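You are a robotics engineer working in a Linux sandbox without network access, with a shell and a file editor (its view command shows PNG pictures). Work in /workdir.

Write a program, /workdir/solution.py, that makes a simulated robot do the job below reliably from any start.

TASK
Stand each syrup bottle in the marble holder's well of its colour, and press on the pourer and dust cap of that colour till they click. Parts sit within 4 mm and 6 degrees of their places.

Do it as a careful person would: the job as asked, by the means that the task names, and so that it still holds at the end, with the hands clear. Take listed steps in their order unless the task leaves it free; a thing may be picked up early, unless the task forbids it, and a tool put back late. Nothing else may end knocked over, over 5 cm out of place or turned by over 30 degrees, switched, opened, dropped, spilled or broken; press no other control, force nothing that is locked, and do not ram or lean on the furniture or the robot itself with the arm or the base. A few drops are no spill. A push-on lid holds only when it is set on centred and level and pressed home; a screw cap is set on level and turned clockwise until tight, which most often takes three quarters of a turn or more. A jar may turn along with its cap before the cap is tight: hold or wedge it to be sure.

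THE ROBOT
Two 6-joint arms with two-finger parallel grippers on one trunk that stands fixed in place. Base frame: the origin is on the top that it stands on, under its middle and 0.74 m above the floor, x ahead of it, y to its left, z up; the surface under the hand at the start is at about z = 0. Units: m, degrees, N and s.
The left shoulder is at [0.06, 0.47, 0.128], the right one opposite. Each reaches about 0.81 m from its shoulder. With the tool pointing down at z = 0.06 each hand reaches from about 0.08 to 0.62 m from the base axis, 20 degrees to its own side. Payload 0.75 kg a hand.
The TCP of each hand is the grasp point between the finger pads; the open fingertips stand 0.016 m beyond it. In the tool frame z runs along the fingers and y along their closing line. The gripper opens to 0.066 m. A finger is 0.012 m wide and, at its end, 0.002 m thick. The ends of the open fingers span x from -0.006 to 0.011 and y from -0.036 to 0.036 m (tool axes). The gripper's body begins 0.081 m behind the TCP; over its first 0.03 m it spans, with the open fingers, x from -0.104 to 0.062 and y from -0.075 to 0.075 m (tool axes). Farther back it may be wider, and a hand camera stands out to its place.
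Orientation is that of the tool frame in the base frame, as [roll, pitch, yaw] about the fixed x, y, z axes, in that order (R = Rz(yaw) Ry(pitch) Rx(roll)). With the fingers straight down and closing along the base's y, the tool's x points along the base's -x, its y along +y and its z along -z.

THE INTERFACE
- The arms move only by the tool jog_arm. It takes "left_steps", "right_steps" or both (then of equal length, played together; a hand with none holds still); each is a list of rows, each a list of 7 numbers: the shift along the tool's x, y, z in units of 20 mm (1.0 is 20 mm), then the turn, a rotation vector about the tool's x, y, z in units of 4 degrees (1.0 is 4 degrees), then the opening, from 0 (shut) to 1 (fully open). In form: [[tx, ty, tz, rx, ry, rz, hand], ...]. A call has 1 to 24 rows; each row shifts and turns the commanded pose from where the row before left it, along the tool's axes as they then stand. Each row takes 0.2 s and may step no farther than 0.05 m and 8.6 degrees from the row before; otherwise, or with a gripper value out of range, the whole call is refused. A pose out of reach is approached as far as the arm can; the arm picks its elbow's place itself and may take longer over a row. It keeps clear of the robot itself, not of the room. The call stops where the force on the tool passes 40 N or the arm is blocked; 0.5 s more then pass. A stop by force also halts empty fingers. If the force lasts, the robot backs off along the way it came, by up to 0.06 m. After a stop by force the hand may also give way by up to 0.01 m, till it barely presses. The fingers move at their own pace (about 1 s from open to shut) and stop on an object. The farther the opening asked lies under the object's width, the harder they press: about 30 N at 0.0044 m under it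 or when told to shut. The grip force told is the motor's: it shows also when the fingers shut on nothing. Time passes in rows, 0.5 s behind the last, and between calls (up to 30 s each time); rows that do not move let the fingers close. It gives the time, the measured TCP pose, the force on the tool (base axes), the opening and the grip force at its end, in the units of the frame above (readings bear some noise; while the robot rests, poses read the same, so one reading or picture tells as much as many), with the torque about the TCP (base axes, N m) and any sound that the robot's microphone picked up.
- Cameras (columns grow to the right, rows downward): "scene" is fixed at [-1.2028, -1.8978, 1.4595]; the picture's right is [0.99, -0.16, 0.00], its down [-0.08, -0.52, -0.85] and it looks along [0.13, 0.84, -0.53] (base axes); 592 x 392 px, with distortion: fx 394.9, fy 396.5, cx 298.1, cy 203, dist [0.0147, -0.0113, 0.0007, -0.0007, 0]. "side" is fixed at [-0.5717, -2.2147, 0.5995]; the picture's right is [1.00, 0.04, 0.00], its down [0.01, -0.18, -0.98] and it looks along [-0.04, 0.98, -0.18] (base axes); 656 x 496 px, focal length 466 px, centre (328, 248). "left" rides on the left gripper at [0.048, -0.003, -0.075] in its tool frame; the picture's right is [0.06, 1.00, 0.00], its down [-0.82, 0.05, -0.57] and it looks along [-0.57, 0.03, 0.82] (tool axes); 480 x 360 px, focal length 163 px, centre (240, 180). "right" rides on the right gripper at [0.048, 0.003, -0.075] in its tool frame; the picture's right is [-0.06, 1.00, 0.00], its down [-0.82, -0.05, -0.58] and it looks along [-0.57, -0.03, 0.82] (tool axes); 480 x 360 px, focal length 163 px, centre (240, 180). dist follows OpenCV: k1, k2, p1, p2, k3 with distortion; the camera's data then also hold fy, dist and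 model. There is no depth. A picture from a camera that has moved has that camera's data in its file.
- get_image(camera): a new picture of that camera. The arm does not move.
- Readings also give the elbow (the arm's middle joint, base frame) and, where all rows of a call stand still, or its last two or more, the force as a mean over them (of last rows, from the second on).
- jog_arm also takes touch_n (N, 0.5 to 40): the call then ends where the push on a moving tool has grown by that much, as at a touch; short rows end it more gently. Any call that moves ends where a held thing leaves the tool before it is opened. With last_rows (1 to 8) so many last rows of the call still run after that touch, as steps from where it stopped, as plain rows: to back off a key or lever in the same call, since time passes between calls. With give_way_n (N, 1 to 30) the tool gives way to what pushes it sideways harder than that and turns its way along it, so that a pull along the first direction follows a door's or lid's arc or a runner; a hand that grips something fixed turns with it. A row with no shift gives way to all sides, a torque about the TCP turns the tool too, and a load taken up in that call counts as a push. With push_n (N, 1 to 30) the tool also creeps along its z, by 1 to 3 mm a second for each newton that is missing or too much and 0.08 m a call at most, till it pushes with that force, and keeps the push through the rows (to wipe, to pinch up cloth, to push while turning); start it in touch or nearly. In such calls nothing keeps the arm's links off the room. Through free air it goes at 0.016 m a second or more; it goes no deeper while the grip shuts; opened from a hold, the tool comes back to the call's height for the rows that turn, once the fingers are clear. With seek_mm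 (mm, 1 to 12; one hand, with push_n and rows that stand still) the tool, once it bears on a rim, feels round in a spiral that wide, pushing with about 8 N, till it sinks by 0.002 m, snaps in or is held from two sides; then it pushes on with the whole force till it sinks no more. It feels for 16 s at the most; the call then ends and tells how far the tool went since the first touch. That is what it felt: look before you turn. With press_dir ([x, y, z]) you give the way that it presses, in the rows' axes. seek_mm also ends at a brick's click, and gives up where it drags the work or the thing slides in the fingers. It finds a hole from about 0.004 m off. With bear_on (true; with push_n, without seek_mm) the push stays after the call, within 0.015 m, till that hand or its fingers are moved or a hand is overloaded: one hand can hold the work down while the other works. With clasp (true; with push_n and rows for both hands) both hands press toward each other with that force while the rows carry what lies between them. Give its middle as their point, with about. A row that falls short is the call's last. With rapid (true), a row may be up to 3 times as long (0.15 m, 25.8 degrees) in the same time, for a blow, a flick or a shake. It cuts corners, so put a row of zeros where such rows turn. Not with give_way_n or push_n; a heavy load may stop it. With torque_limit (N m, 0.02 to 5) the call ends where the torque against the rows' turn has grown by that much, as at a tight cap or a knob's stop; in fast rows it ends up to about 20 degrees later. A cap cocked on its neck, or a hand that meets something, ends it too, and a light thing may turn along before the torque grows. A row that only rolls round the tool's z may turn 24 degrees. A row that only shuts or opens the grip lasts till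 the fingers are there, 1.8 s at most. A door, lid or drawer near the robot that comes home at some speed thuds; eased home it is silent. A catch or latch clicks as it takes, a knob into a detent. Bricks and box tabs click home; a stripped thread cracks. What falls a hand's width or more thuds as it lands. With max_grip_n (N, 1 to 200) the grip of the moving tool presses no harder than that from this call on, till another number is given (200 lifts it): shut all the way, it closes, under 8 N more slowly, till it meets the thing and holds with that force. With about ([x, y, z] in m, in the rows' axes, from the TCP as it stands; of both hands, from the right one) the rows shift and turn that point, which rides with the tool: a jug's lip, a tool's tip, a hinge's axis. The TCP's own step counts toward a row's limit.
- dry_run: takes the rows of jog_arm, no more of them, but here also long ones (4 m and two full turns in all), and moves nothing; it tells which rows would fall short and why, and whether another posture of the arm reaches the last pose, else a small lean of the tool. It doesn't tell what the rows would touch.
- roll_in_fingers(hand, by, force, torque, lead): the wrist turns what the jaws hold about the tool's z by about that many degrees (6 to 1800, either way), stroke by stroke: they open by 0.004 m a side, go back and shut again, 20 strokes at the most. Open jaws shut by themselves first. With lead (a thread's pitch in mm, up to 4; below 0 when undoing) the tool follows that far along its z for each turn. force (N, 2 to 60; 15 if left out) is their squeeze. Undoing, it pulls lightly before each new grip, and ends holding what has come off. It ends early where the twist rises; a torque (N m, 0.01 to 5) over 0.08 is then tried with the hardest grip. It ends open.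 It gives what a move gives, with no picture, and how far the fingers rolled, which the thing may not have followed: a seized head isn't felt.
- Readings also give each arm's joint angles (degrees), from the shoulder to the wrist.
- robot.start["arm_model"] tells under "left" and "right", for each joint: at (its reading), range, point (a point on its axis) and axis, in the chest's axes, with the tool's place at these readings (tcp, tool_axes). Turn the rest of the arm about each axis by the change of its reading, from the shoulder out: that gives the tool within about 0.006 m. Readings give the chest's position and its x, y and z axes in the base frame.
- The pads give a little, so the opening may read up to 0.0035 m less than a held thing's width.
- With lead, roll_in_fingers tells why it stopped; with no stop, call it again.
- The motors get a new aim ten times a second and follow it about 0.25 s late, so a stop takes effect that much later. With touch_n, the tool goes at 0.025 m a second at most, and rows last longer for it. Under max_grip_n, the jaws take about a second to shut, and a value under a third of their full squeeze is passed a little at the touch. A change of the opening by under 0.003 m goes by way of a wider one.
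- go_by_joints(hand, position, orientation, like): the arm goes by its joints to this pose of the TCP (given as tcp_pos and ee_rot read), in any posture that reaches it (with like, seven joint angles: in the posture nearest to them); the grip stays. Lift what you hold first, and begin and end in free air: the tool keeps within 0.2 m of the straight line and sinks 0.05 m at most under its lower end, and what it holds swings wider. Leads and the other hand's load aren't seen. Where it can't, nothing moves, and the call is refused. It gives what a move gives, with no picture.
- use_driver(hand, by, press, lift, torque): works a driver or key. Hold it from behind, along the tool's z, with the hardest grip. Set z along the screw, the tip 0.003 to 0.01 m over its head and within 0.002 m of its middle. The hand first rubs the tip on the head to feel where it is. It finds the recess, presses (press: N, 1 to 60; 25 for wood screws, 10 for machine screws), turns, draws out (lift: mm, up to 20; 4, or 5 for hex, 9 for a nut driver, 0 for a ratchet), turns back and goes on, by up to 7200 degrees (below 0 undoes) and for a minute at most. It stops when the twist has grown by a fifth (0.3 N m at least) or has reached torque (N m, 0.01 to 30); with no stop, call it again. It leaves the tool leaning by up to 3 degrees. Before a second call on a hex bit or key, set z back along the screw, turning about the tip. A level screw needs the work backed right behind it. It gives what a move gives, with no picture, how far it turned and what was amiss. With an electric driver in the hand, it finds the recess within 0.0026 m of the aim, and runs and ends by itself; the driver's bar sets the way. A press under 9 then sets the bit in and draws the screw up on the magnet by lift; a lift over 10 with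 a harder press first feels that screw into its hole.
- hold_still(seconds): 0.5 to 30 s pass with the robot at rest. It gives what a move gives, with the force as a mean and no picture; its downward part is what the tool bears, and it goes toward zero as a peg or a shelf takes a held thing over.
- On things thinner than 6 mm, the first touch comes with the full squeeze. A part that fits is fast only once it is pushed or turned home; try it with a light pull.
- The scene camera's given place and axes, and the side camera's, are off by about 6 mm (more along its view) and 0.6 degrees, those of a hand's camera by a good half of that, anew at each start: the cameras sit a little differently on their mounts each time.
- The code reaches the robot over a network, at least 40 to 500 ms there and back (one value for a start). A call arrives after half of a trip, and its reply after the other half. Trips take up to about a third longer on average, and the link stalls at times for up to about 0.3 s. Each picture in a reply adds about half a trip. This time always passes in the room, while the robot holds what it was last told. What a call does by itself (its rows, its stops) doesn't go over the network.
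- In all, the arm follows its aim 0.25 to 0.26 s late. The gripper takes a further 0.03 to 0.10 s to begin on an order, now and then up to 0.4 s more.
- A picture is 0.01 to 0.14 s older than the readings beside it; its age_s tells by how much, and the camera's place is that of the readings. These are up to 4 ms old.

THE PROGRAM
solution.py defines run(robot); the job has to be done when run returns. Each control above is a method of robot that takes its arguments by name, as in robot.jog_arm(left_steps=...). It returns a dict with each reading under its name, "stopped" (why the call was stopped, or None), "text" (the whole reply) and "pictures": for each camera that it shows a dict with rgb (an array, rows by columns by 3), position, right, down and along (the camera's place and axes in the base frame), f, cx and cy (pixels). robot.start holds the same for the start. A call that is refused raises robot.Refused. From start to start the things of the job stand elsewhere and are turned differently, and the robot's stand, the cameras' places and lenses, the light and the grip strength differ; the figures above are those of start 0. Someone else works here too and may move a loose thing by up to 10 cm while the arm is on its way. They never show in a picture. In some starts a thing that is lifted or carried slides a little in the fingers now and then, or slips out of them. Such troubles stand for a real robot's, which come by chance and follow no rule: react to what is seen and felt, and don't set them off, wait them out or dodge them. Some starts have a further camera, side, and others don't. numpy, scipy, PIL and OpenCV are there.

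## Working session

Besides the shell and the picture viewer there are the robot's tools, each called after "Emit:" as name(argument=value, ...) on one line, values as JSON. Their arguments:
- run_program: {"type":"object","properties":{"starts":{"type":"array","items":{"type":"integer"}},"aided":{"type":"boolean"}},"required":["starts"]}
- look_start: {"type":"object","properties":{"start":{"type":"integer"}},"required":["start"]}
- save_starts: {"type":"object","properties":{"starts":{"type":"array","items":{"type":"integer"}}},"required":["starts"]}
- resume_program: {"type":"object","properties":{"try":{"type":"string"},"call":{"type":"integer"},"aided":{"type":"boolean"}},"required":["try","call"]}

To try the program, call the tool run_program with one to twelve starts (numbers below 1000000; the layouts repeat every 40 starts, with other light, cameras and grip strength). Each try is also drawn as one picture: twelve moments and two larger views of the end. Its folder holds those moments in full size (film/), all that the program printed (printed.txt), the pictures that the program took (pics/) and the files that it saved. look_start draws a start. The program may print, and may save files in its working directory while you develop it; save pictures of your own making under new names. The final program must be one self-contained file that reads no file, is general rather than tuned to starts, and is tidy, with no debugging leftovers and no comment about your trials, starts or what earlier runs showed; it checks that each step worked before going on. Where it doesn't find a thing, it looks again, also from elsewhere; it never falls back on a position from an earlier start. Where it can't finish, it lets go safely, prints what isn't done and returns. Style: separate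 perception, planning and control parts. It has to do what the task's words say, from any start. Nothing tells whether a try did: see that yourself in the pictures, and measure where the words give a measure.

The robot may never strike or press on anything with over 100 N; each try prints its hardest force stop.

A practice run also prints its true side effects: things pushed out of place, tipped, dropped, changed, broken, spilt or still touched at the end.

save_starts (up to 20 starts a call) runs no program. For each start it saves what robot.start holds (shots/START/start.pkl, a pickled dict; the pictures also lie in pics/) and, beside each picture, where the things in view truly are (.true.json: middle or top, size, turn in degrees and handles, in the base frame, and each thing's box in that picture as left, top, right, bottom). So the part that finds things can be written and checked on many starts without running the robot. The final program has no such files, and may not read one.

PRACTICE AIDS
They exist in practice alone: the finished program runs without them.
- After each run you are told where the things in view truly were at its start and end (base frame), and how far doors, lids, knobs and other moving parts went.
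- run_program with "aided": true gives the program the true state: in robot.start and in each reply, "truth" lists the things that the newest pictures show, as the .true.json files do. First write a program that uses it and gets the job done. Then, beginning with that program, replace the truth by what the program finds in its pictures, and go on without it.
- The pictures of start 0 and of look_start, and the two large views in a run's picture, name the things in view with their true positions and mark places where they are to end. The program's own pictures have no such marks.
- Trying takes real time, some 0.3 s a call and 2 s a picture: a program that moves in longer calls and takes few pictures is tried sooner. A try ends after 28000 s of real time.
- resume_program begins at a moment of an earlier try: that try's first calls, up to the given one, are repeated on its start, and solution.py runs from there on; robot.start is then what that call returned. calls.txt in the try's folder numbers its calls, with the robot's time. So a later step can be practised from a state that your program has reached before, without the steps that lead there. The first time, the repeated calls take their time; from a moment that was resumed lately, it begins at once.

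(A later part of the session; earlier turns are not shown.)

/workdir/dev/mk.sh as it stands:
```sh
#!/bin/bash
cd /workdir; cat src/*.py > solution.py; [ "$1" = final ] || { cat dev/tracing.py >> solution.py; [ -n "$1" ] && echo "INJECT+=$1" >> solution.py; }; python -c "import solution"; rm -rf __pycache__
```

Emit:
run_program(starts=[111,26,1015,1031])

```text
start 111: the program ran to its end; ended at 1113 s after 480 calls; force stops 0; side effects: none; picture: runs/032_start111/film.png
truly, at the start (base frame, m): marble bottle holder middle [0.242, -0.039, 0.021], turned 178.0 degrees; blood orange syrup bottle middle [0.264, 0.206, 0.063], turned -155.0 degrees; lemon syrup bottle middle [0.378, 0.137, 0.063], turned -97.0 degrees; mint syrup bottle middle [0.354, 0.294, 0.063], turned -177.0 degrees; blackcurrant syrup bottle middle [0.122, 0.313, 0.063], turned -173.0 degrees; red pourer middle [0.201, -0.17, 0.031], turned 147.0 degrees; red dust cap middle [0.309, -0.314, 0.04], turned 90.0 degrees; yellow pourer middle [0.151, -0.174, 0.031], turned 12.0 degrees; yellow dust cap middle [0.339, -0.204, 0.04], turned -15.0 degrees; green pourer middle [0.364, -0.133, 0.013], turned -168.0 degrees; green dust cap middle [0.345, -0.242, 0.04], turned 21.0 degrees; purple pourer middle [0.471, -0.328, 0.031], turned -49.0 degrees; purple dust cap middle [0.304, -0.36, 0.04], turned -150.0 degrees; syrup leaflet middle [0.596, -0.049, 0.133], turned -86.0 degrees; pourer stand middle [0.339, -0.285, 0.013], turned -90.0 degrees
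truly, at the end (base frame, m): marble bottle holder middle [0.242, -0.039, 0.021], turned 178.0 degrees; blood orange syrup bottle middle [0.354, -0.054, 0.077], turned -156.0 degrees; lemon syrup bottle middle [0.279, -0.05, 0.077], turned -109.0 degrees; mint syrup bottle middle [0.203, -0.051, 0.077], turned 137.0 degrees; blackcurrant syrup bottle middle [0.128, -0.045, 0.077], turned 92.0 degrees; red pourer middle [0.354, -0.054, 0.154], turned 159.0 degrees; red dust cap middle [0.354, -0.054, 0.177], turned 128.0 degrees; yellow dust cap middle [0.279, -0.05, 0.177], turned 6.0 degrees; green pourer middle [0.203, -0.051, 0.154], turned 125.0 degrees; green dust cap middle [0.203, -0.051, 0.177], turned 32.0 degrees; purple pourer middle [0.128, -0.045, 0.154], turned 22.0 degrees; purple dust cap middle [0.128, -0.045, 0.177], turned -104.0 degrees; pourer stand middle [0.339, -0.285, 0.013], turned -90.0 degrees
All parts are in their places.

start 26: the program ran to its end; ended at 899 s after 449 calls; force stops 0; side effects: none; picture: runs/032_start26/film.png
truly, at the start (base frame, m): marble bottle holder middle [0.227, 0.014, 0.021], turned -21.0 degrees; blood orange syrup bottle middle [0.393, 0.403, 0.063], turned -8.0 degrees; lemon syrup bottle middle [0.169, 0.318, 0.063], turned -42.0 degrees; mint syrup bottle middle [0.204, 0.221, 0.063], turned -141.0 degrees; blackcurrant syrup bottle middle [0.356, 0.234, 0.063], turned -27.0 degrees; red pourer middle [0.328, -0.448, 0.031], turned -38.0 degrees; red dust cap middle [0.266, -0.318, 0.04], turned -179.0 degrees; yellow pourer middle [0.098, -0.254, 0.031], turned 166.0 degrees; yellow dust cap middle [0.323, -0.158, 0.04], turned -124.0 degrees; green pourer middle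 [0.415, -0.336, 0.031], turned -160.0 degrees; green dust cap middle [0.283, -0.197, 0.04], turned 44.0 degrees; purple pourer middle [0.406, -0.162, 0.031], turned -37.0 degrees; purple dust cap middle [0.272, -0.243, 0.04], turned 180.0 degrees; pourer stand middle [0.318, -0.265, 0.013], turned -90.0 degrees; syrup leaflet middle [0.595, 0.058, 0.133], turned -90.0 degrees
truly, at the end (base frame, m): marble bottle holder middle [0.227, 0.014, 0.021], turned -21.0 degrees; blood orange syrup bottle middle [0.125, 0.066, 0.077], turned -79.0 degrees; lemon syrup bottle middle [0.196, 0.039, 0.077], turned -5.0 degrees; mint syrup bottle middle [0.267, 0.012, 0.077], turned -153.0 degrees; blackcurrant syrup bottle middle [0.338, -0.014, 0.077], turned -49.0 degrees; red pourer middle [0.125, 0.066, 0.154], turned 48.0 degrees; yellow pourer middle [0.196, 0.039, 0.154], turned 93.0 degrees; yellow dust cap middle [0.196, 0.039, 0.177], turned -99.0 degrees; green pourer middle [0.267, 0.012, 0.154], turned -101.0 degrees; green dust cap middle [0.267, 0.012, 0.177], turned 41.0 degrees; purple pourer middle [0.338, -0.014, 0.154], turned 25.0 degrees; purple dust cap middle [0.338, -0.014, 0.177], turned -169.0 degrees; pourer stand middle [0.318, -0.265, 0.013], turned -90.0 degrees
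All parts are in their places.

start 1015: the program ran to its end; ended at 725 s after 416 calls; force stops 0; side effects: none; picture: runs/032_start1015/film.png
truly, at the start (base frame, m): marble bottle holder middle [0.26, -0.026, 0.021], turned 20.0 degrees; blood orange syrup bottle middle [0.347, 0.213, 0.063], turned -148.0 degrees; lemon syrup bottle middle [0.243, 0.384, 0.063], turned -52.0 degrees; mint syrup bottle middle [0.158, 0.189, 0.063], turned -69.0 degrees; blackcurrant syrup bottle middle [0.37, 0.309, 0.063], turned 76.0 degrees; red pourer middle [0.475, -0.332, 0.031], turned 29.0 degrees; red dust cap middle [0.296, -0.391, 0.04], turned -126.0 degrees; yellow pourer middle [0.477, -0.196, 0.031], turned 86.0 degrees; yellow dust cap middle [0.277, -0.252, 0.04], turned 93.0 degrees; green pourer middle [0.12, -0.303, 0.031], turned -42.0 degrees; green dust cap middle [0.28, -0.31, 0.04], turned 93.0 degrees; purple pourer middle [0.419, -0.165, 0.031], turned -85.0 degrees; purple dust cap middle [0.303, -0.352, 0.04], turned 76.0 degrees; pourer stand middle [0.311, -0.337, 0.013], turned -87.0 degrees; syrup leaflet middle [0.591, 0.048, 0.133], turned -93.0 degrees
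truly, at the end (base frame, m): marble bottle holder middle [0.26, -0.026, 0.021], turned 20.0 degrees; blood orange syrup bottle middle [0.149, -0.055, 0.077], turned 177.0 degrees; lemon syrup bottle middle [0.221, -0.03, 0.077], turned -125.0 degrees; mint syrup bottle middle [0.293, -0.003, 0.077], turned -57.0 degrees; blackcurrant syrup bottle middle [0.363, 0.024, 0.077], turned 52.0 degrees; red pourer middle [0.149, -0.056, 0.154], turned 77.0 degrees; red dust cap middle [0.149, -0.056, 0.177], turned -115.0 degrees; yellow pourer middle [0.221, -0.03, 0.154], turned 60.0 degrees; yellow dust cap middle [0.221, -0.03, 0.177], turned 92.0 degrees; green pourer middle [0.293, -0.003, 0.154], turned 79.0 degrees; green dust cap middle [0.293, -0.003, 0.177], turned 154.0 degrees; purple pourer middle [0.363, 0.024, 0.154], turned -73.0 degrees; purple dust cap middle [0.363, 0.024, 0.177], turned 101.0 degrees; pourer stand middle [0.311, -0.337, 0.013], turned -87.0 degrees
All parts are in their places.

start 1031: the program ran to its end; ended at 1341 s after 685 calls; force stops 0; side effects: none; picture: runs/032_start1031/film.png
truly, at the start (base frame, m): marble bottle holder middle [0.242, -0.039, 0.021], turned 178.0 degrees; blood orange syrup bottle middle [0.264, 0.206, 0.063], turned -155.0 degrees; lemon syrup bottle middle [0.378, 0.137, 0.063], turned -97.0 degrees; mint syrup bottle middle [0.353, 0.294, 0.063], turned -177.0 degrees; blackcurrant syrup bottle middle [0.121, 0.313, 0.063], turned -173.0 degrees; red pourer middle [0.201, -0.17, 0.031], turned 147.0 degrees; red dust cap middle [0.31, -0.314, 0.04], turned 91.0 degrees; yellow pourer middle [0.151, -0.174, 0.031], turned 12.0 degrees; yellow dust cap middle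 [0.34, -0.204, 0.04], turned -15.0 degrees; green pourer middle [0.364, -0.133, 0.013], turned -168.0 degrees; green dust cap middle [0.345, -0.242, 0.04], turned 21.0 degrees; purple pourer middle [0.471, -0.328, 0.031], turned -49.0 degrees; purple dust cap middle [0.304, -0.36, 0.04], turned -149.0 degrees; pourer stand middle [0.339, -0.285, 0.013], turned -89.0 degrees; syrup leaflet middle [0.596, -0.049, 0.133], turned -86.0 degrees
truly, at the end (base frame, m): marble bottle holder middle [0.242, -0.039, 0.021], turned 178.0 degrees; blood orange syrup bottle middle [0.355, -0.055, 0.077], turned -155.0 degrees; lemon syrup bottle middle [0.281, -0.05, 0.077], turned -109.0 degrees; mint syrup bottle middle [0.203, -0.047, 0.077], turned 135.0 degrees; blackcurrant syrup bottle middle [0.127, -0.048, 0.077], turned 92.0 degrees; red pourer middle [0.355, -0.055, 0.154], turned 159.0 degrees; yellow pourer middle [0.281, -0.05, 0.154], turned 48.0 degrees; green pourer middle [0.203, -0.047, 0.154], turned 176.0 degrees; purple pourer middle [0.127, -0.048, 0.154], turned 21.0 degrees; pourer stand middle [0.339, -0.285, 0.013], turned -89.0 degrees
The green pourer did not go in; lining it up again.
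The green pourer did not go in; lining it up again.
The green pourer did not go in; lining it up again.
The green pourer did not go in; lining it up again.
The green pourer did not go in; lining it up again.
The green pourer did not go in; lining it up again.
Trying another way: the green pourer does not go in.
The green pourer did not go in; lining it up again.
The green pourer did not go in; lining it up again.
The green pourer did not go in; lining it up again.
The green pourer did not go in; lining it up again.
The green pourer did not go in; lining it up again.
The green pourer did not go in; lining it up again.
Trying another way: the green pourer does not go in.
The green dust cap did not go in; lining it up again.
All parts are in their places.
```

```bash
cd /workdir && ls runs/032_start1031 runs/032_start1031/film && ls runs/032_start1031/pics | wc -l && ls runs/032_start1031/pics | tail -12 && sed -n 1,5p runs/032_start1031/calls.txt && cmp solution.py runs/032_start1031/solution.py && echo same
```

```text
runs/032_start1031:
calls.txt
film
film.png
pics
printed.txt
solution.py

runs/032_start1031/film:
00_0s.png
01_38s.png
02_79s.png
03_165s.png
04_238s.png
05_332s.png
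06_460s.png
07_632s.png
08_821s.png
09_1013s.png
10_1186s.png
11_1341s.png
352
721_right.json
721_right.png
724_right.json
724_right.png
735_right.json
735_right.png
737_right.json
737_right.png
739_right.json
739_right.png
742_right.json
742_right.png
1 1.2 s go_by_joints
2 4.3 s jog_arm
3 5.2 s go_by_joints
4 7.1 s jog_arm
5 8.9 s jog_arm
same
```

View /workdir/runs/032_start1031/film.png

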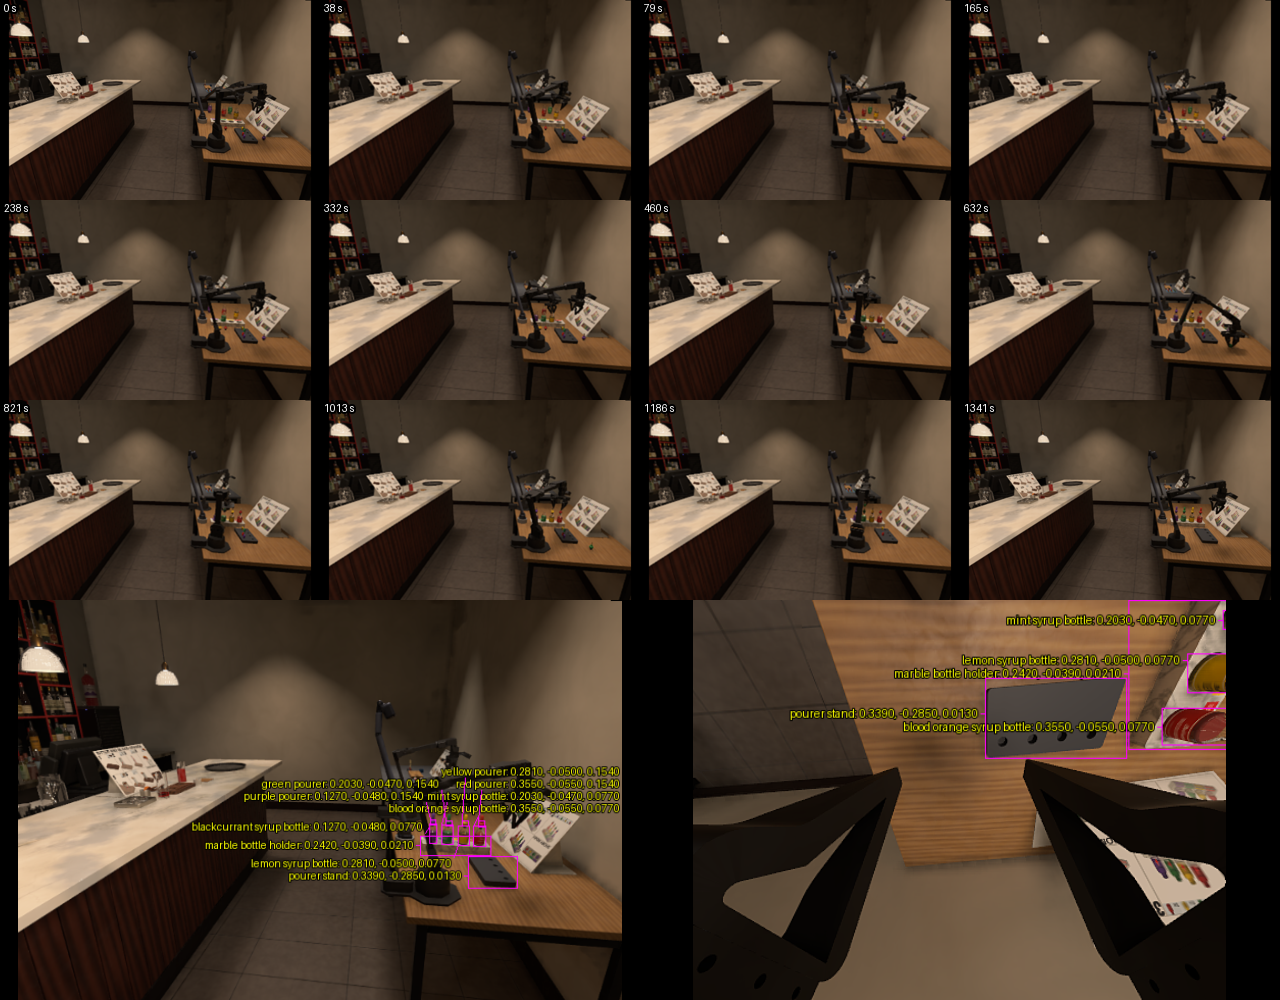

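```bash
cd /workdir/runs/032_start1031 && ls pics/*.png | sed 's/pics\///; s/.png//' | tr '\n' ' ' && python - <<'EOF'
import cv2,numpy as np
ims=[cv2.imread(f'pics/{n}.png') for n in ('735_right','737_right','739_right','742_right')]
ims=[np.clip((i/255.)**0.75*255,0,255).astype(np.uint8) for i in ims]
cv2.imwrite('/tmp/a.png',cv2.resize(np.vstack([np.hstack(ims[:2]),np.hstack(ims[2:])]),None,fx=1.3,fy=1.3))
EOF
cat /workdir/dev/tracing.py | head -70
```

```text
000_left 000_right 000_scene 000_side 007_left 010_left 012_left 015_left 017_left 020_left 022_left 026_right 028_right 031_right 033_right 036_right 038_right 041_right 045_left 049_left 053_left 056_left 058_left 061_left 066_right 070_right 073_right 075_right 079_right 083_right 088_left 093_left 101_left 103_left 108_left 114_left 116_left 118_left 128_left 132_left 138_left 145_left 147_left 150_left 153_left 163_left 166_left 170_left 175_left 177_left 179_left 185_left 195_left 198_left 202_left 207_left 209_left 211_left 219_left 228_left 232_right 235_right 240_right 242_right 245_right 250_right 258_right 264_right 270_right 277_right 279_right 282_right 287_right 296_right 300_right 303_right 309_right 311_right 314_right 319_right 328_right 334_right 342_right 347_right 349_right 353_right 356_right 363_right 367_right 372_right 378_right 380_right 383_right 391_right 398_right 402_right 408_right 414_right 416_right 421_right 425_right 431_right 437_right 442_right 445_right 451_right 458_right 465_right 468_right 474_right 478_right 483_right 485_right 490_right 492_right 498_right 503_right 508_right 511_right 520_right 524_right 531_right 535_left 537_left 539_left 541_left 543_left 545_left 547_left 551_right 553_right 556_right 558_right 560_right 562_right 564_right 567_right 572_right 578_right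 580_right 584_right 591_right 603_right 608_right 611_right 619_right 621_right 624_right 627_right 635_right 638_right 640_right 647_right 649_right 652_right 658_right 663_right 665_right 674_right 677_right 681_right 687_right 689_right 691_right 695_right 704_right 707_right 711_right 717_right 719_right 721_right 724_right 735_right 737_right 739_right 742_right 

# ---------------- dev tracing (not part of the final program) ----------------
import sys,pickle,time,traceback,copy
NAME=dict(red='blood orange',yellow='lemon',green='mint',purple='blackcurrant')
def tname(p):return NAME[p.colour]+' syrup bottle' if p.shape is BOTTLE else str(p)
class Trace:
    log=[];snaps=[];truth={};job=None;calls=0;notes=[];t=0;verbose=False;cpu=0
def note(*a):
    s='%d %.0fs '%(Trace.calls,Trace.t)+' '.join(str(x) for x in a);Trace.notes.append(s)
    if Trace.verbose:print(s)
def mm(v,d=1):return '('+','.join('%.*f'%(d,x*1000) for x in np.ravel(v))+')'
def dg(v,d=1):return '('+','.join('%.*f'%(d,x/DEG) for x in np.ravel(v))+')'
class Tap:
    def __init__(s,robot):
        s.r=robot;s.start=robot.start;s.Refused=robot.Refused;s.keep('start',{},robot.start)
    def keep(s,name,kw,r):
        d=dict(r)
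        if d.get('pictures'):d['pictures']={k:dict(v,rgb=cv2.imencode('.png',v['rgb'])[1].tobytes()) for k,v in d['pictures'].items() if k in SIDES}
        Trace.log.append((name,kw,d));Trace.t=r.get('t',Trace.t)
        for t in r.get('truth',[]):
            o=Trace.truth.get(t['name']);j=Trace.job
            if o and j and norm(np.array(o['centre'])-t['centre'])>.006 and not any(a.part and tname(a.part)==t['name'] for a in j.arms.values()):
                note('TRUTH moved',t['name'],o['centre'],t['centre'],t['tilt'])
            Trace.truth[t['name']]=t
        if r.get('heard'):note('heard',r['heard'])
        if r.get('stopped'):note('STOPPED',r['stopped'])
    def __getattr__(s,name):
        def call(**kw):
            try:r=getattr(s.r,name)(**kw)
            except s.Refused as e:
                Trace.log.append((name,kw,{'refused':str(e)}));note('REFUSED',name,e);raise
            Trace.calls+=1;s.keep(name,kw,r);return r
        return call
def off():
    h=Trace.truth.get('marble bottle holder');j=Trace.job
    return np.r_[j.rig.holder[:2,3]-h['centre'][:2],0] if h and j.rig.holders else np.zeros(3)
def err(part,at):
    t=Trace.truth.get(tname(part))
    return '' if t is None or at is None else 'e'+mm(carry(at,UP*part.shape.height/2)-off()-t['centre'],0)
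def rel(part):
    a=Trace.truth.get(tname(part))
    if not a:return ''
    if part.base is None:
        h=Trace.truth['marble bottle holder'];b=carry(pose(np.r_[h['centre'][:2],0],turn(2,h['yaw']*DEG)),well_middle(part.colour)-UP*WELL_DEPTH)
    else:b=np.array(Trace.truth[tname(part.base)]['centre'])+UP*(part.shape.seat-part.base.shape.height/2)
    return 'TRUE'+mm(np.array(a['centre'])-UP*part.shape.height/2-b,0)+' tilt %s'%a['tilt']
def spy(owner,name,after=None,before=None):
    f=getattr(owner,name) if owner else globals()[name]
    def g(*a,**k):
        b=before(*a,**k) if before else None
        r=f(*a,**k)
        if after:after(r,b,*a,**k)
        return r
    setattr(owner,name,g) if owner else globals().__setitem__(name,g)
def fq(f):return 'None' if f is None else 'q%.2f/%d'%(f.quality,f.expected)
def gs(part,g):return 'hold'+mm(carry(g,UP*part.shape.hold))+' ax'+dg([np.arctan2(g[0,2],-g[2,2]),np.arcsin(g[1,2])])
_print=print
def print(*a,**k):
    Trace.notes.append('%d %.0fs PRINT '%(Trace.calls,Trace.t)+' '.join(map(str,a)))
def pe(p):return '%s%s:%s%s'%(p.colour[0],p.shape.name[0],'NONE' if p.pose is None else err(p,p.pose),('L' if p.pose is not None and lies(p.pose) else '')+'S'*(p.shape is SUNK_CAP))
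spy(Job,'get_bearings',lambda r,b,j:note('bearings',len(j.rig.sightings),'off',mm(off()),*map(pe,j.scene.parts)))
spy(Scene,'find',lambda r,b,s,parts,P:len(parts)<12 and note('FIND',len(P),*map(pe,parts)))
spy(Scene,'shows_home',lambda r,b,s,part,P,**k:r!=part.done and note('HOME?',part,len(P),r))
spy(Job,'learn_holder',lambda r,b,j,P,**k:note('holder from',len(j.rig.sightings)-b,'of',len(P),mm(off())),lambda j,P,**k:len(j.rig.sightings))
spy(Job,'grasp',before=lambda j,arm,m,*x:note('== take',m.part,arm.side,'at',mm(m.grasp[:3,3],0),'slope %.0f cost %.0f'%(np.arccos(-m.grasp[2,2])/DEG,m.cost),'L'*int(lies(m.part.pose))))
spy(Job,'carry_to',lambda r,b,j,arm,goal:note('carried','final' if goal is None else 'relay'+'L'*int(lies(goal)),mm(r[:3,3],0),'slope %.0f'%(np.arccos(-r[2,2])/DEG),'q',dg(j.rig.joints(arm.side,r),0)))
spy(Scene,'recognise',lambda r,b,s,part,p:note(' recognise',part,None if r is None else err(part,r)+' lean %.0f'%(lean(r)/DEG)))
spy(Scene,'measure',lambda r,b,s,part,P,guess,*a,**k:(len(a)>1 and sys._getframe(2).f_code.co_name in('approach','sight_home')) and note(' measure',part,len(P),fq(r),'d'+mm((r.pose-guess)[:3,3]),err(part,r.pose)))
spy(Scene,'measure_holder',lambda r,b,s,P:note(' holder',len(P),fq(r),'d'+mm((r.pose-s.holder)[:3,3]),dg(difference(r.pose,s.holder)[3:])))
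```

View /tmp/a.png

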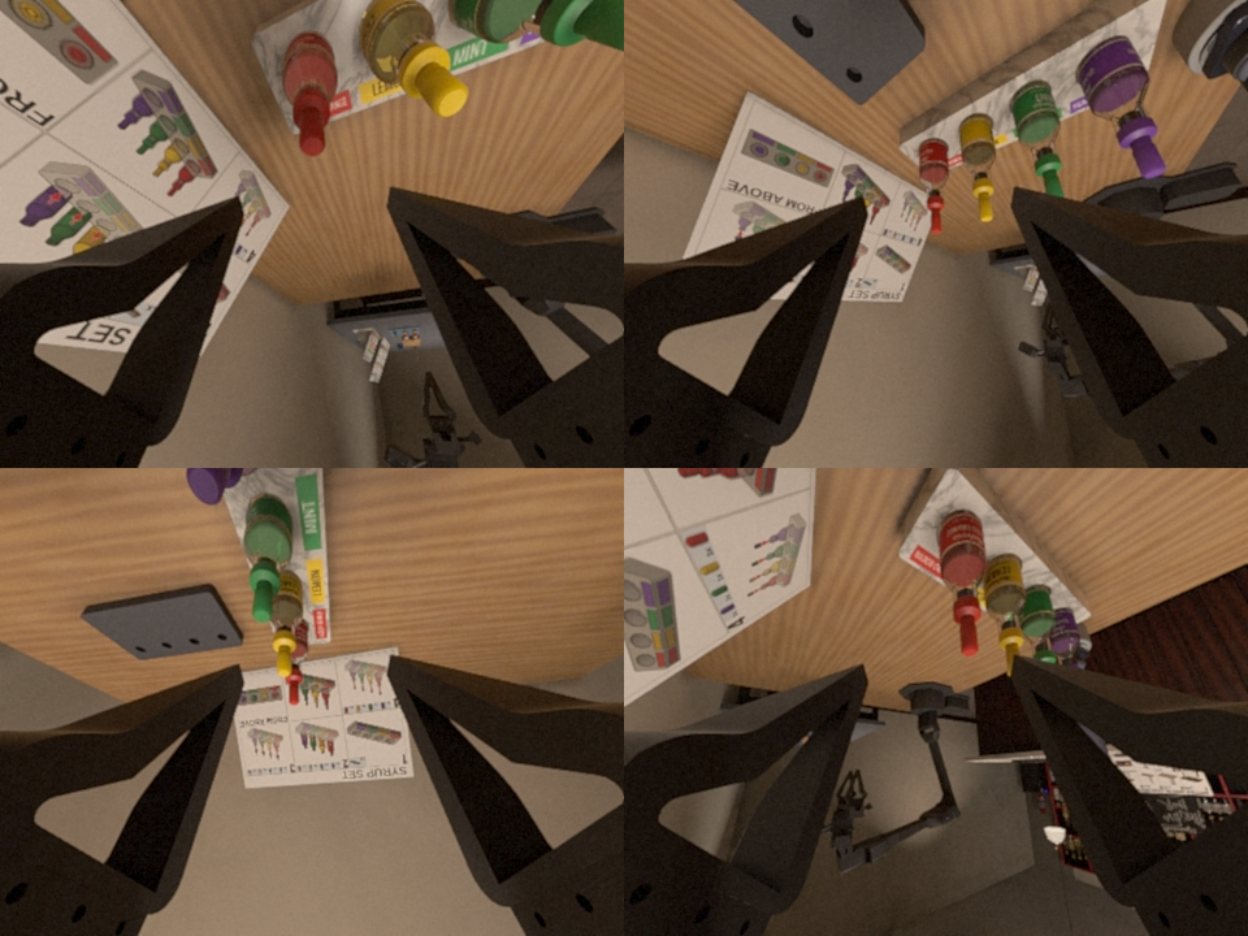

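```bash
cd /workdir/runs/032_start1031 && python - <<'EOF'
import cv2,numpy as np
ns=[408,414,416,421,425,431,437,445,451,465,483,511,584,591,603,608]
ims=[]
for n in ns:
    i=cv2.imread(f'pics/{n}_right.png'); i=np.clip((i/255.)**0.7*255,0,255).astype(np.uint8)
    i=cv2.resize(i[20:250,125:355],(320,320),interpolation=cv2.INTER_CUBIC); cv2.putText(i,str(n),(4,18),0,.6,(255,255,255),2); ims.append(i)
cv2.imwrite('/tmp/a.png',np.vstack([np.hstack(ims[k:k+4]) for k in range(0,16,4)]))
EOF
cat pics/425_right.json | head -40
```

```text
{"position": [0.1842, -0.1355, 0.1981], "right": [-0.9879, 0.1372, -0.0718], "down": [-0.0527, 0.1376, 0.9891], "along": [0.1456, 0.9809, -0.1288], "f": 163.1, "cx": 240.0, "cy": 180.0, "age_s": 0.023}
```

View /tmp/a.png

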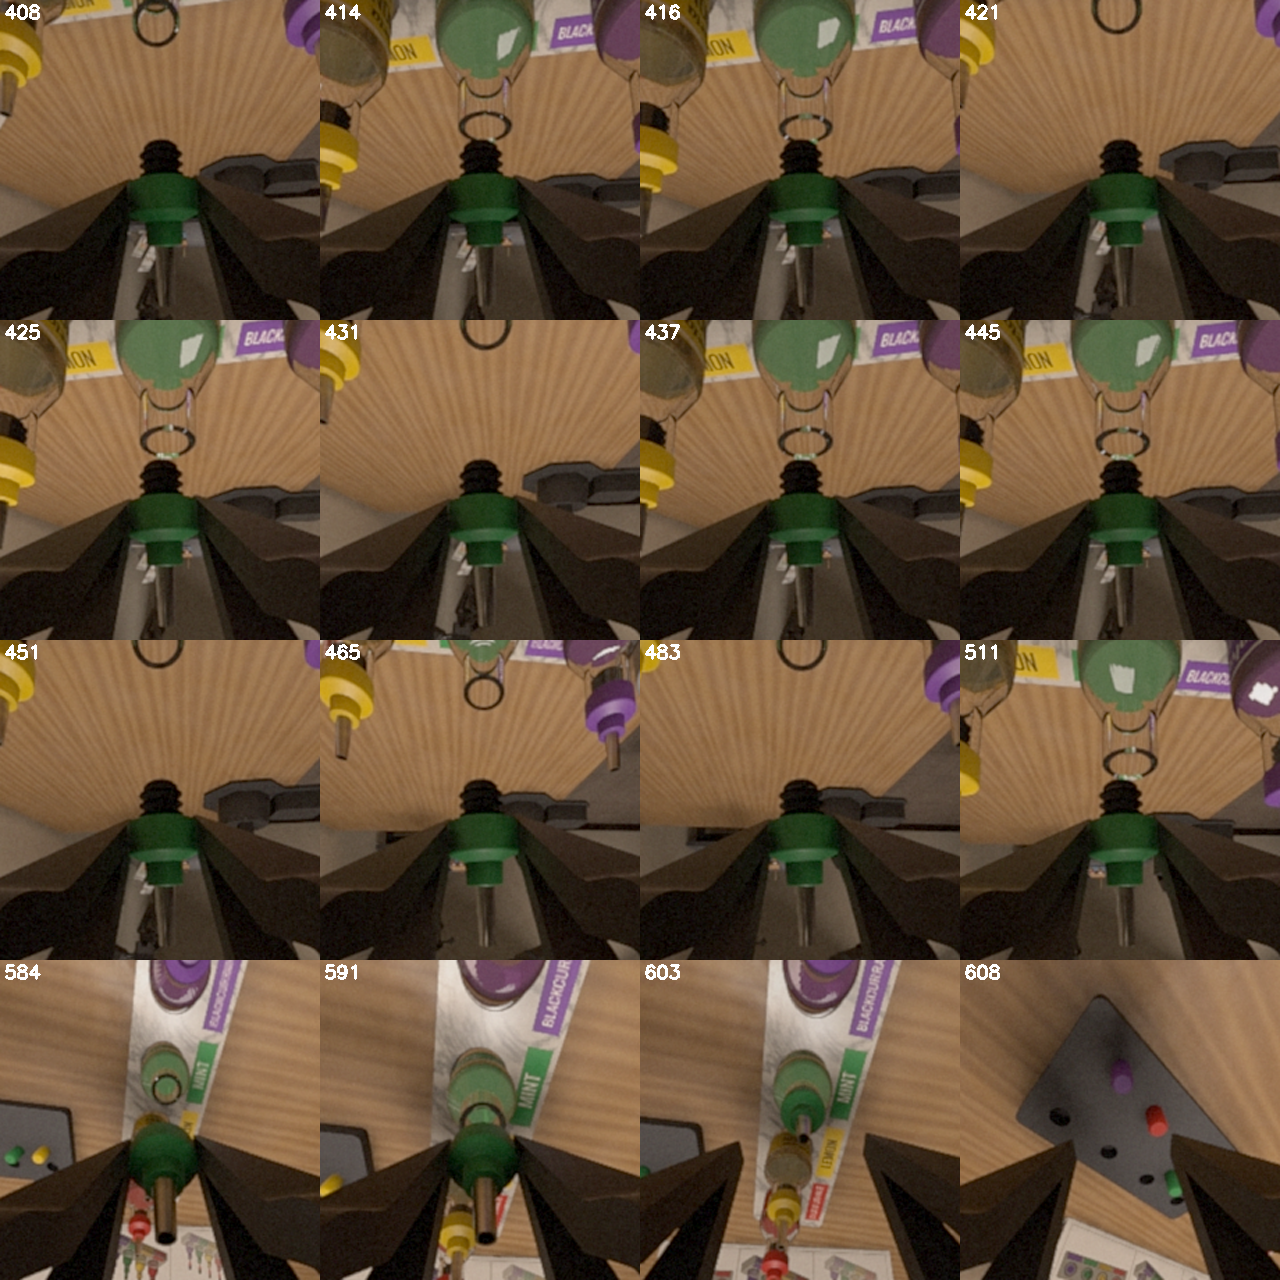

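```bash
cd /workdir && cp solution.py dev/final_032.py && dev/mk.sh && sed -n 70,140p dev/tracing.py | cut -c1-260
```

```text
spy(Scene,'measure_holder',lambda r,b,s,P:note(' holder',len(P),fq(r),'d'+mm((r.pose-s.holder)[:3,3]),dg(difference(r.pose,s.holder)[3:])))
spy(None,'sight_gripped',lambda r,b,p,part,g:note(' gripped',gs(part,g),'->',gs(part,r),'w %.1f'%(p.opening*1000),err(part,p.tool@r)))
spy(None,'follow_held',lambda r,b,p,part,g:note(' held',r is not None and gs(part,r),fq(r is not None and sight_held(p,part,r,[1e-5]*6,reaches=(1.5,)) or None),'w %.1f'%(p.opening*1000),err(part,None if r is None else p.tool@r)))
spy(Arm,'settle',lambda r,b,a,t,*x:note(' settled in',Trace.calls-b,mm((a.tool-t)[:3,3])),lambda *a:Trace.calls)
spy(Arm,'lower',lambda r,b,a,t,f:note(' lowered in',Trace.calls-b,mm((a.tool-t)[:3,3]),rel(a.part) if a.part else ''),lambda *a:Trace.calls)
spy(Arm,'bear',lambda r,b,a,t,f:note(' bear',f,mm((a.tool-t)[:3,3]),rel(a.part) if a.part else ''))
spy(Job,'insert',before=lambda j,a,t:note(' over',rel(a.part)))
spy(Job,'release',lambda r,b,j,a,p,at:note(' released',rel(p) if p.done else err(p,at)+tt(p)))
def tt(part):
    t=Trace.truth.get(tname(part));return 'T%s'%t['tilt'] if t else ''
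spy(Job,'watch',lambda r,b,j,a:Trace.notes.append(Trace.notes.pop()+' lean %.0f '%(lean(r[0].tool@a.grip)/DEG)+tt(a.part)))
def state(r,b,a):
    j=Trace.job;f=sys._getframe(2)
    Trace.snaps.append(dict(i=len(Trace.log)-1,side=a.side,opening=a.width,part=a.part and str(a.part),grip=a.grip,by=f.f_code.co_name,by2=f.f_back.f_code.co_name,
        about=str(f.f_locals.get('part')),poses={str(p):p.pose for p in j.scene.parts},done=[str(p) for p in j.scene.parts if p.done],errors={h:j.rig.errors[h].copy() for h in SIDES},holder=j.scene.holder,stand=j.scene.stand,leaflet=j.scene.leaflet,off=off()))
spy(Arm,'look',state)
spy(Job,'__init__',lambda r,b,j,robot:setattr(Trace,'job',j))
INJECT=[]
def drop(a):
    a.opening=a.width+.006;a.send([a.aim]);a.opening=0;a.send([a.aim]);note('INJECTED drop')
def inject(where):
    def f(j,arm,*a):
        key=(where,arm.part.shape.name)
        if key in INJECT:
            INJECT.remove(key)
            if where=='carry_to':j.rig.holders[-1]+=[.03,.05,.05];j.scene.place_holder(j.rig.holder);note('INJECTED holder')
            else:drop(arm)
    return f
for w in('insert','carry_to','put_home'):spy(Job,w,before=inject(w))
def topple(j,arm):
    if ('topple',arm.part.shape.name) in INJECT:
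        INJECT.remove(('topple',arm.part.shape.name));rng=np.random.default_rng(Trace.calls)
        arm.rise(0.07);t=arm.tool;h=carry(t@arm.grip,UP*arm.part.shape.hold)
        t2=pose(h,rotation(t[:3,1]*rng.choice([-1,1])*25*DEG)@rotation(t[:3,0]*rng.choice([-1,1])*28*DEG))@shifted(t,-h)
        q=j.rig.joints(arm.side,t2)
        if arm.model.slack(q)>0:arm.follow(np.linspace(arm.q,q,9),.02);drop(arm)
        else:INJECT.append(('topple','bottle'))
spy(Job,'put_home',before=topple)
def unseat(j,arm,part,at):
    if part.done and ('unseat',part.shape.name) in INJECT:
        INJECT.remove(('unseat',part.shape.name));arm.rise(.045);t=shifted(arm.tool,-.028*j.scene.holder[:3,1])
        arm.glide(t);arm.lower(shifted(t,-.03*UP),3.);note('INJECTED unseat')
spy(Job,'release',before=unseat)
def wedge(j,arm,tool):
    if ('wedge',arm.part.shape.name) in INJECT and Trace.start_key not in SKIP:
        rng=np.random.default_rng(Trace.calls);mid=carry(tool@arm.grip,[0,0,0])+UP*WELL_DEPTH
        for k in rng.permutation(12)+1:
            at=shifted(pose([0,0,0],turn(2,rng.uniform(0,.5)))@LODGED[k],mid+.004*UP);t=aligned(tool,arm.grip,at)
            if np.isfinite(j.planner.reach(arm.side,.05).costs(t[None])[0]):
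                INJECT.remove(('wedge','bottle'));arm.settle(shifted(t,.025*UP));arm.lower(t,3.);arm.opening=.04;arm.send([arm.aim]);arm.rise(.04);note('INJECTED wedge',rel(arm.part));drop(arm);arm.set_fingers(0);raise Mishap('injected')
Trace.start_key=None;SKIP=[]
spy(Job,'insert',before=wedge)
_run=run
def run(robot):
    t0=time.process_time()
    try:_run(Tap(robot))
    except Exception:_print(traceback.format_exc()[-700:]);Trace.notes.append(traceback.format_exc())
    finally:
        pickle.dump(Trace.log,open('log.pkl','wb'));pickle.dump(Trace.snaps,open('snaps.pkl','wb'));open('notes.txt','w').write('\n'.join(Trace.notes)+'\n')
        P=[n for n in Trace.notes if 'PRINT' in n];_print(len(P)-1,'remarks;',P[-1].split('PRINT ')[1] if P else '','calls',Trace.calls,'t %.0f cpu %.0f'%(Trace.t,time.process_time()-t0))
```

Emit:
run_program(starts=[1031], aided=true)

```text
start 1031: the program ran to its end; ended at 1020 s after 521 calls; force stops 0; side effects: none; picture: runs/033_start1031/film.png
truly, at the start (base frame, m): marble bottle holder middle [0.242, -0.039, 0.021], turned 178.0 degrees; blood orange syrup bottle middle [0.264, 0.206, 0.063], turned -155.0 degrees; lemon syrup bottle middle [0.378, 0.137, 0.063], turned -97.0 degrees; mint syrup bottle middle [0.353, 0.294, 0.063], turned -177.0 degrees; blackcurrant syrup bottle middle [0.121, 0.313, 0.063], turned -173.0 degrees; red pourer middle [0.201, -0.17, 0.031], turned 147.0 degrees; red dust cap middle [0.31, -0.314, 0.04], turned 91.0 degrees; yellow pourer middle [0.151, -0.174, 0.031], turned 12.0 degrees; yellow dust cap middle [0.34, -0.204, 0.04], turned -15.0 degrees; green pourer middle [0.364, -0.133, 0.013], turned -168.0 degrees; green dust cap middle [0.345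, -0.242, 0.04], turned 21.0 degrees; purple pourer middle [0.471, -0.328, 0.031], turned -49.0 degrees; purple dust cap middle [0.304, -0.36, 0.04], turned -149.0 degrees; pourer stand middle [0.339, -0.285, 0.013], turned -89.0 degrees; syrup leaflet middle [0.596, -0.049, 0.133], turned -86.0 degrees
truly, at the end (base frame, m): marble bottle holder middle [0.242, -0.039, 0.021], turned 178.0 degrees; blood orange syrup bottle middle [0.356, -0.053, 0.077], turned -153.0 degrees; lemon syrup bottle middle [0.279, -0.053, 0.077], turned -107.0 degrees; mint syrup bottle middle [0.205, -0.049, 0.077], turned 135.0 degrees; blackcurrant syrup bottle middle [0.129, -0.045, 0.077], turned 92.0 degrees; red pourer middle [0.356, -0.053, 0.154], turned 160.0 degrees; red dust cap middle [0.356, -0.053, 0.177], turned 128.0 degrees; yellow pourer middle [0.279, -0.053, 0.154], turned 48.0 degrees; yellow dust cap middle [0.279, -0.053, 0.177], turned 6.0 degrees; green pourer middle [0.205, -0.049, 0.154], turned 153.0 degrees; green dust cap middle [0.205, -0.049, 0.177], turned 33.0 degrees; purple pourer middle [0.129, -0.045, 0.154], turned 23.0 degrees; purple dust cap middle [0.129, -0.045, 0.177], turned -73.0 degrees; pourer stand middle [0.339, -0.285, 0.013], turned -89.0 degrees
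3 remarks; All parts are in their places. calls 521 t 1020 cpu 83
```

```bash
cd /workdir && grep -n "PRINT" runs/033_start1031/notes.txt; awk '/take green pourer/{f=1} /take .* dust cap/{f=0} f' runs/033_start1031/notes.txt | cut -c1-150 | head -70
```

```text
118:244 486s PRINT The yellow pourer did not go in; lining it up again.
190:358 703s PRINT Trying another way: the purple dust cap is not as it was last seen.
193:362 711s PRINT Trying another way: the purple dust cap is not as it was last seen.
273:521 1020s PRINT All parts are in their places.
284 552s == take green pourer right at (363,-141,25) slope 18 cost 20 L
289 566s  recognise green pourer e(1,2,2) lean 90
290 570s  settled in 1 (0.6,0.4,-0.1)
291 570s  recognise green pourer e(0,2,1) lean 90
291 570s  measure green pourer 2 q0.74/346 d(-0.4,-0.1,-0.0) e(1,2,1)
294 576s  lowered in 3 (0.5,1.9,0.5) 
296 577s  gripped hold(-0.3,-0.0,9.8) ax(105.2,0.2) -> hold(-0.1,0.1,10.2) ax(104.8,1.7) w 25.5 e(0,2,0)
298 580s  held hold(-0.7,0.1,11.7) ax(103.3,1.5) q0.60/125 w 25.5 e(0,1,-1) lean 89 T90
301 591s carried relayL (465,-443,25) slope 13 q (11,20,105,-19,55,-72)
302 591s  held hold(-0.7,0.1,11.7) ax(103.3,1.5) q0.65/125 w 25.5 e(5,3,1) lean 90 T92
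305 601s  settled in 3 (0.5,0.2,0.0)
306 601s  held hold(-0.7,0.1,11.7) ax(103.3,1.5) q0.56/125 w 25.5 e(5,3,1) lean 90 T93
310 607s  lowered in 4 (2.3,1.5,8.7) TRUE(266,-408,-142) tilt 92
314 612s  released e(4,-1,-1)T90
314 612s  recognise green pourer e(4,3,-1) lean 90
314 612s == take green pourer right at (466,-449,18) slope 40 cost 6 L
318 621s  recognise green pourer e(4,4,-2) lean 90
323 636s  settled in 5 (-1.0,0.2,-1.6)
324 636s  recognise green pourer e(4,4,1) lean 89
324 636s  measure green pourer 2 q0.68/345 d(-0.1,-0.2,0.6) e(4,4,1)
327 642s  lowered in 3 (-1.3,0.3,-0.5) 
329 643s  gripped hold(3.0,0.0,8.2) ax(-49.9,-0.3) -> hold(2.4,0.3,8.1) ax(-48.6,-0.4) w 25.3 e(4,3,2)
331 646s  held hold(2.2,0.3,8.5) ax(-46.8,-0.8) q0.79/121 w 25.3 e(4,3,2) lean 87 T90
333 653s carried final (199,-50,154) slope 47 q (63,-2,121,49,28,-73)
334 653s  held hold(2.2,0.3,8.5) ax(-46.8,-0.8) q0.57/121 w 25.3 e(1,2,-0) lean 0 T3
334 653s  measure green bottle 1 q0.94/70 d(0.4,-0.0,0.4) e(0,-0,-0)
336 660s  settled in 2 (0.1,-0.6,-0.1)
337 660s  held hold(2.2,0.3,8.5) ax(-46.8,-0.8) q0.60/121 w 25.3 e(1,1,-0) lean 0 T3
337 660s  measure green bottle 2 q0.86/145 d(0.4,0.4,0.0) e(0,0,-0)
342 675s  settled in 5 (-0.2,0.3,-1.1)
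343 675s  held hold(2.2,0.3,8.5) ax(-46.8,-0.8) q0.60/121 w 25.3 e(1,1,0) lean 0 T3
343 675s  measure green bottle 2 q0.86/142 d(0.4,-0.1,0.6) e(0,-0,0)
343 675s  over TRUE(1,-1,25) tilt 3
346 680s  lowered in 3 (-1.7,-0.0,1.5) TRUE(0,0,2) tilt 2
347 682s heard snap
347 682s  bear 6 (-3.1,-1.2,0.3) TRUE(-1,-1,1) tilt 1
351 687s  released TRUE(0,0,-1) tilt 0
```

```bash
cd /workdir && sed -n 20,156p src/c_parts.py
```

```text
            ray = np.array([np.cos(angle), np.sin(angle), 0])
            start, end = r * ray + UP * z, radius[i + 1] * ray + UP * height[i + 1]
            count = max(1, int(norm(np.cross(end - start, unit(eye - start))) / spacing))
            parts.append(Outline.line(start, end, n[0] * ray + n[1] * UP, count, edge))
    return Outline.join(parts)


def in_line_with(points, profile, eye, margin=0.0008):
    """Which points are seen in front of or behind a convex solid of revolution."""
    solid = rings(profile)
    view = along_axis(solid.mean(axis=0) - eye)
    distance = norm(solid.mean(axis=0) - eye)
    solid, points = ((p[:, :2] / p[:, 2:] * distance) for p in ((solid - eye) @ view, (points - eye) @ view))
    hull = cv2.convexHull(solid.astype(np.float32))[:, 0]
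    inward = unit(np.roll(hull, -1, axis=0) - hull) @ np.array([[0, 1], [-1, 0]])
    return (points @ inward.T - (hull * inward).sum(axis=1)).min(axis=1) > -margin


def bottle_outline(bottle, eye):
    """The sides and the border lines of the label; and the mouth, which shows dark from above, or what is on it."""
    colour, (low, high) = bottle.colour, BAND
    label = contour(((low, BAND_RADIUS), (high, BAND_RADIUS)), eye, Edge(TINT[colour], 3), 0.002)
    parts = [label.where(abs(label.tangent[:, 2]) > 0.9)]
    grazing = max(0.08, 1.5 * norm(eye - BOTTLE.heart) - 0.13)  # from afar, a slanting border blurs away
    for height, way in ((low, -1), (high, 1)):
        rim = Outline.circle(UP * height, BAND_RADIUS, 64, Edge(TINT[colour], 4))
        parts.append(rim.where((rim.outward * unit(eye - rim.points)).sum(axis=1) > grazing))
        parts[-1].outward[:] = way * UP
    if bottle.covered:
        pieces = [(COLLAR, POURER.seat)] + [(THIMBLE, POURER.seat + CAP.seat)] * bottle.top.covered
        parts += [contour(np.add(solid, [seat, 0]), eye, Edge(HUE[colour], 3, TINTED), 0.001) for solid, seat in pieces]
    elif unit(eye - UP * BOTTLE.height)[2] > 0.4:
        parts += [Outline.circle(UP * BOTTLE.height, NECK[-1][1], 40, Edge(-BRIGHTNESS, 5)),
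                  Outline.circle(UP * BOTTLE.height, BORE, 30, Edge(BRIGHTNESS, 6))]
    return Outline.join(parts)


def pourer_outline(colour, eye):
    plastic, parts = Edge(HUE[colour], 3, TINTED), []
    for solid, edge, spacing, others in ((COLLAR, plastic, 0.001, (BOSS, SPOUT)),
                                         (BOSS, plastic, 0.001, (COLLAR, SPOUT)),
                                         (CORK, Edge(-BRIGHTNESS, 4), 0.002, (COLLAR,))):
        line = contour(solid, eye, edge, spacing)
        parts.append(line.where(~np.any([in_line_with(line.points, other, eye) for other in others], axis=0)))
    spout = contour(SPOUT, eye, Edge(BRIGHTNESS, 5, PLAIN), 0.001)
    return Outline.join(parts + [spout.where(spout.points[:, 2] > SPOUT[0][0] + 0.002)])


def outline_of(part):
    """The function that gives a part's outline as seen from a point in its frame."""
    if part.shape is BOTTLE:
        return lambda eye: bottle_outline(part, eye)
    if part.shape is POURER:
        return lambda eye: pourer_outline(part.colour, eye)
    return lambda eye: contour(part.shape.solids[0], eye, Edge(HUE[part.colour], 3, TINTED), 0.001)


def sight_held(picture, part, grip, spread, start=None, reaches=(3, 2, 1.5)):
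    """The fit of a part in the fingers, in the tool frame."""
    view = (picture, picture.rig.mount(picture.side), picture.fingers())
    return fit_outline([view], outline_of(part), grip, spread, reaches, start)


def pivots(shape, grip):
    """The nudges that turn a held part by one radian about the tool's axes through the pads."""
    return np.hstack([np.cross(np.eye(3), -shape.hold * grip[:3, 2]), np.eye(3)])


def sight_gripped(picture, part, grip):
    """The pose in the tool frame of a part that the fingers have shut on but not lifted."""
    up = picture.tool[2, :3]
    shifts = np.array([0.0006 * np.cross(up, [0, 1, 0]), 0.0009 * up, [0, 0.0005, 0]])
    ways = np.vstack([np.pad(shifts, ((0, 0), (0, 3))), 1 * DEG * pivots(part.shape, grip)])
    fit = sight_held(picture, part, grip, ways.T @ ways, reaches=(4, 3, 2, 1.5))
    return fit.pose if fit.quality > 0.4 else grip


def follow_held(picture, part, grip):
    """The part's pose in the tool frame now that it may have slid or swung from `grip`; None if unseen."""
    shape, hold = part.shape, carry(grip, UP * part.shape.hold)
    down = unit(-picture.tool[2, :3] * [1, 0, 1])

    def fitted(at, slide, twist, reaches):
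        roll, swing, _ = pivots(shape, at)
        ways = np.array([np.r_[slide * down, 0, 0, 0], twist * swing, 1 * DEG * roll])
        play = np.diag(np.r_[[0.1 * slide] * 3, [0.1 * DEG] * 3] ** 2)
        return sight_held(picture, part, at, ways.T @ ways + play, reaches=reaches)

    near = fitted(grip, 0.003, 2 * DEG, (3, 2, 1.5))
    if near.quality < 0.65:
        hanging = np.arctan2(np.cross(grip[:3, 2], -down)[1], grip[:3, 2] @ -down)
        twists = np.r_[np.array([-16, -8, 8, 16]) * DEG, np.linspace(0, hanging, 1 + int(abs(hanging) / (8 * DEG)))]
        starts = [pose(hold + slide * down, turn(1, twist)) @ shifted(grip, -hold)
                  for slide in np.arange(-0.003, 0.013, 0.003) for twist in twists]
        far = max((fitted(start, 0.003, 5 * DEG, (4, 2.5, 1.5)) for start in starts),
                  key=lambda fit: fit.matched - 0.5 * fit.expected)
        if far.quality > max(0.6, near.quality + 0.15) and far.matched > near.matched:
            return far.pose
    if near.quality < 0.4:
        return None
    return grip if shape is not BOTTLE and norm((near.pose - grip)[:3, 3]) < 0.0008 else near.pose


def likeness(picture, camera, hidden, part, at, play=0.004):
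    """How well a patch of the part's colour fills its silhouette, and how much this view counts."""
    relative = inverse(camera) @ at
    heart = carry(relative, part.shape.heart)
    if heart[2] < 0.03 or (abs(picture.pixels(heart) - picture.centre) > picture.centre).any():
        return 0.0, 0.0
    solids = part.shape.tinted + ((CORK,) if part.shape is POURER else ())
    clouds = [picture.pixels(carry(relative, rings(solid, 12))) for solid in solids]
    low, high = np.vstack(clouds).min(axis=0), np.vstack(clouds).max(axis=0)
    if (high - low).max() > 400:
        return 0.0, 0.0
    shift, rim = int(np.ceil(play * picture.focal / heart[2])), 2 + int(0.2 * (high - low).min())
    origin = np.floor(low) - rim
    width, height = (high - origin).astype(int) + rim + 2
    model = np.zeros((height, width), np.uint8)
    for value, cloud in reversed(list(enumerate(clouds))):
        cv2.fillConvexPoly(model, cv2.convexHull(np.round((cloud - origin) * 16).astype(np.int32)),
                           1 if value < len(part.shape.tinted) else 2, shift=4)
    grid = np.dstack(np.meshgrid(np.arange(-shift, width + shift), np.arange(-shift, height + shift))) + origin
    known, classes = picture.sample(hidden, grid, outside=1) == 0, picture.sample(picture.classes, grid)

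    def overlap(found, drawn):
        return cv2.matchTemplate((found & known).astype(np.float32), drawn.astype(np.float32), cv2.TM_CCORR)

    coloured, body = classes == CLASS[part.colour], model == 1
    shared, visible = overlap(coloured, body), overlap(known, body)
    around = cv2.dilate(body.astype(np.uint8), np.ones((2 * rim + 1,) * 2)) > 0
    score = shared / np.maximum(visible + overlap(coloured, around) - shared, 0.4 * body.sum() + 1)
    if part.shape is POURER:
        cork = overlap(known, model == 2)
        score *= 1 - 0.4 * (cork - overlap(classes == CLASS["dark"], model == 2)) / (cork + 0.15 * body.sum() + 1)
    share = visible[shift, shift] / max(body.sum(), 1)
    sharpness = min(1.0, 2 * part.shape.radius * picture.focal / norm(heart) / 12)
    return float(score.max()), float(np.clip(2 * share - 0.8, 0, 1)) * sharpness
```

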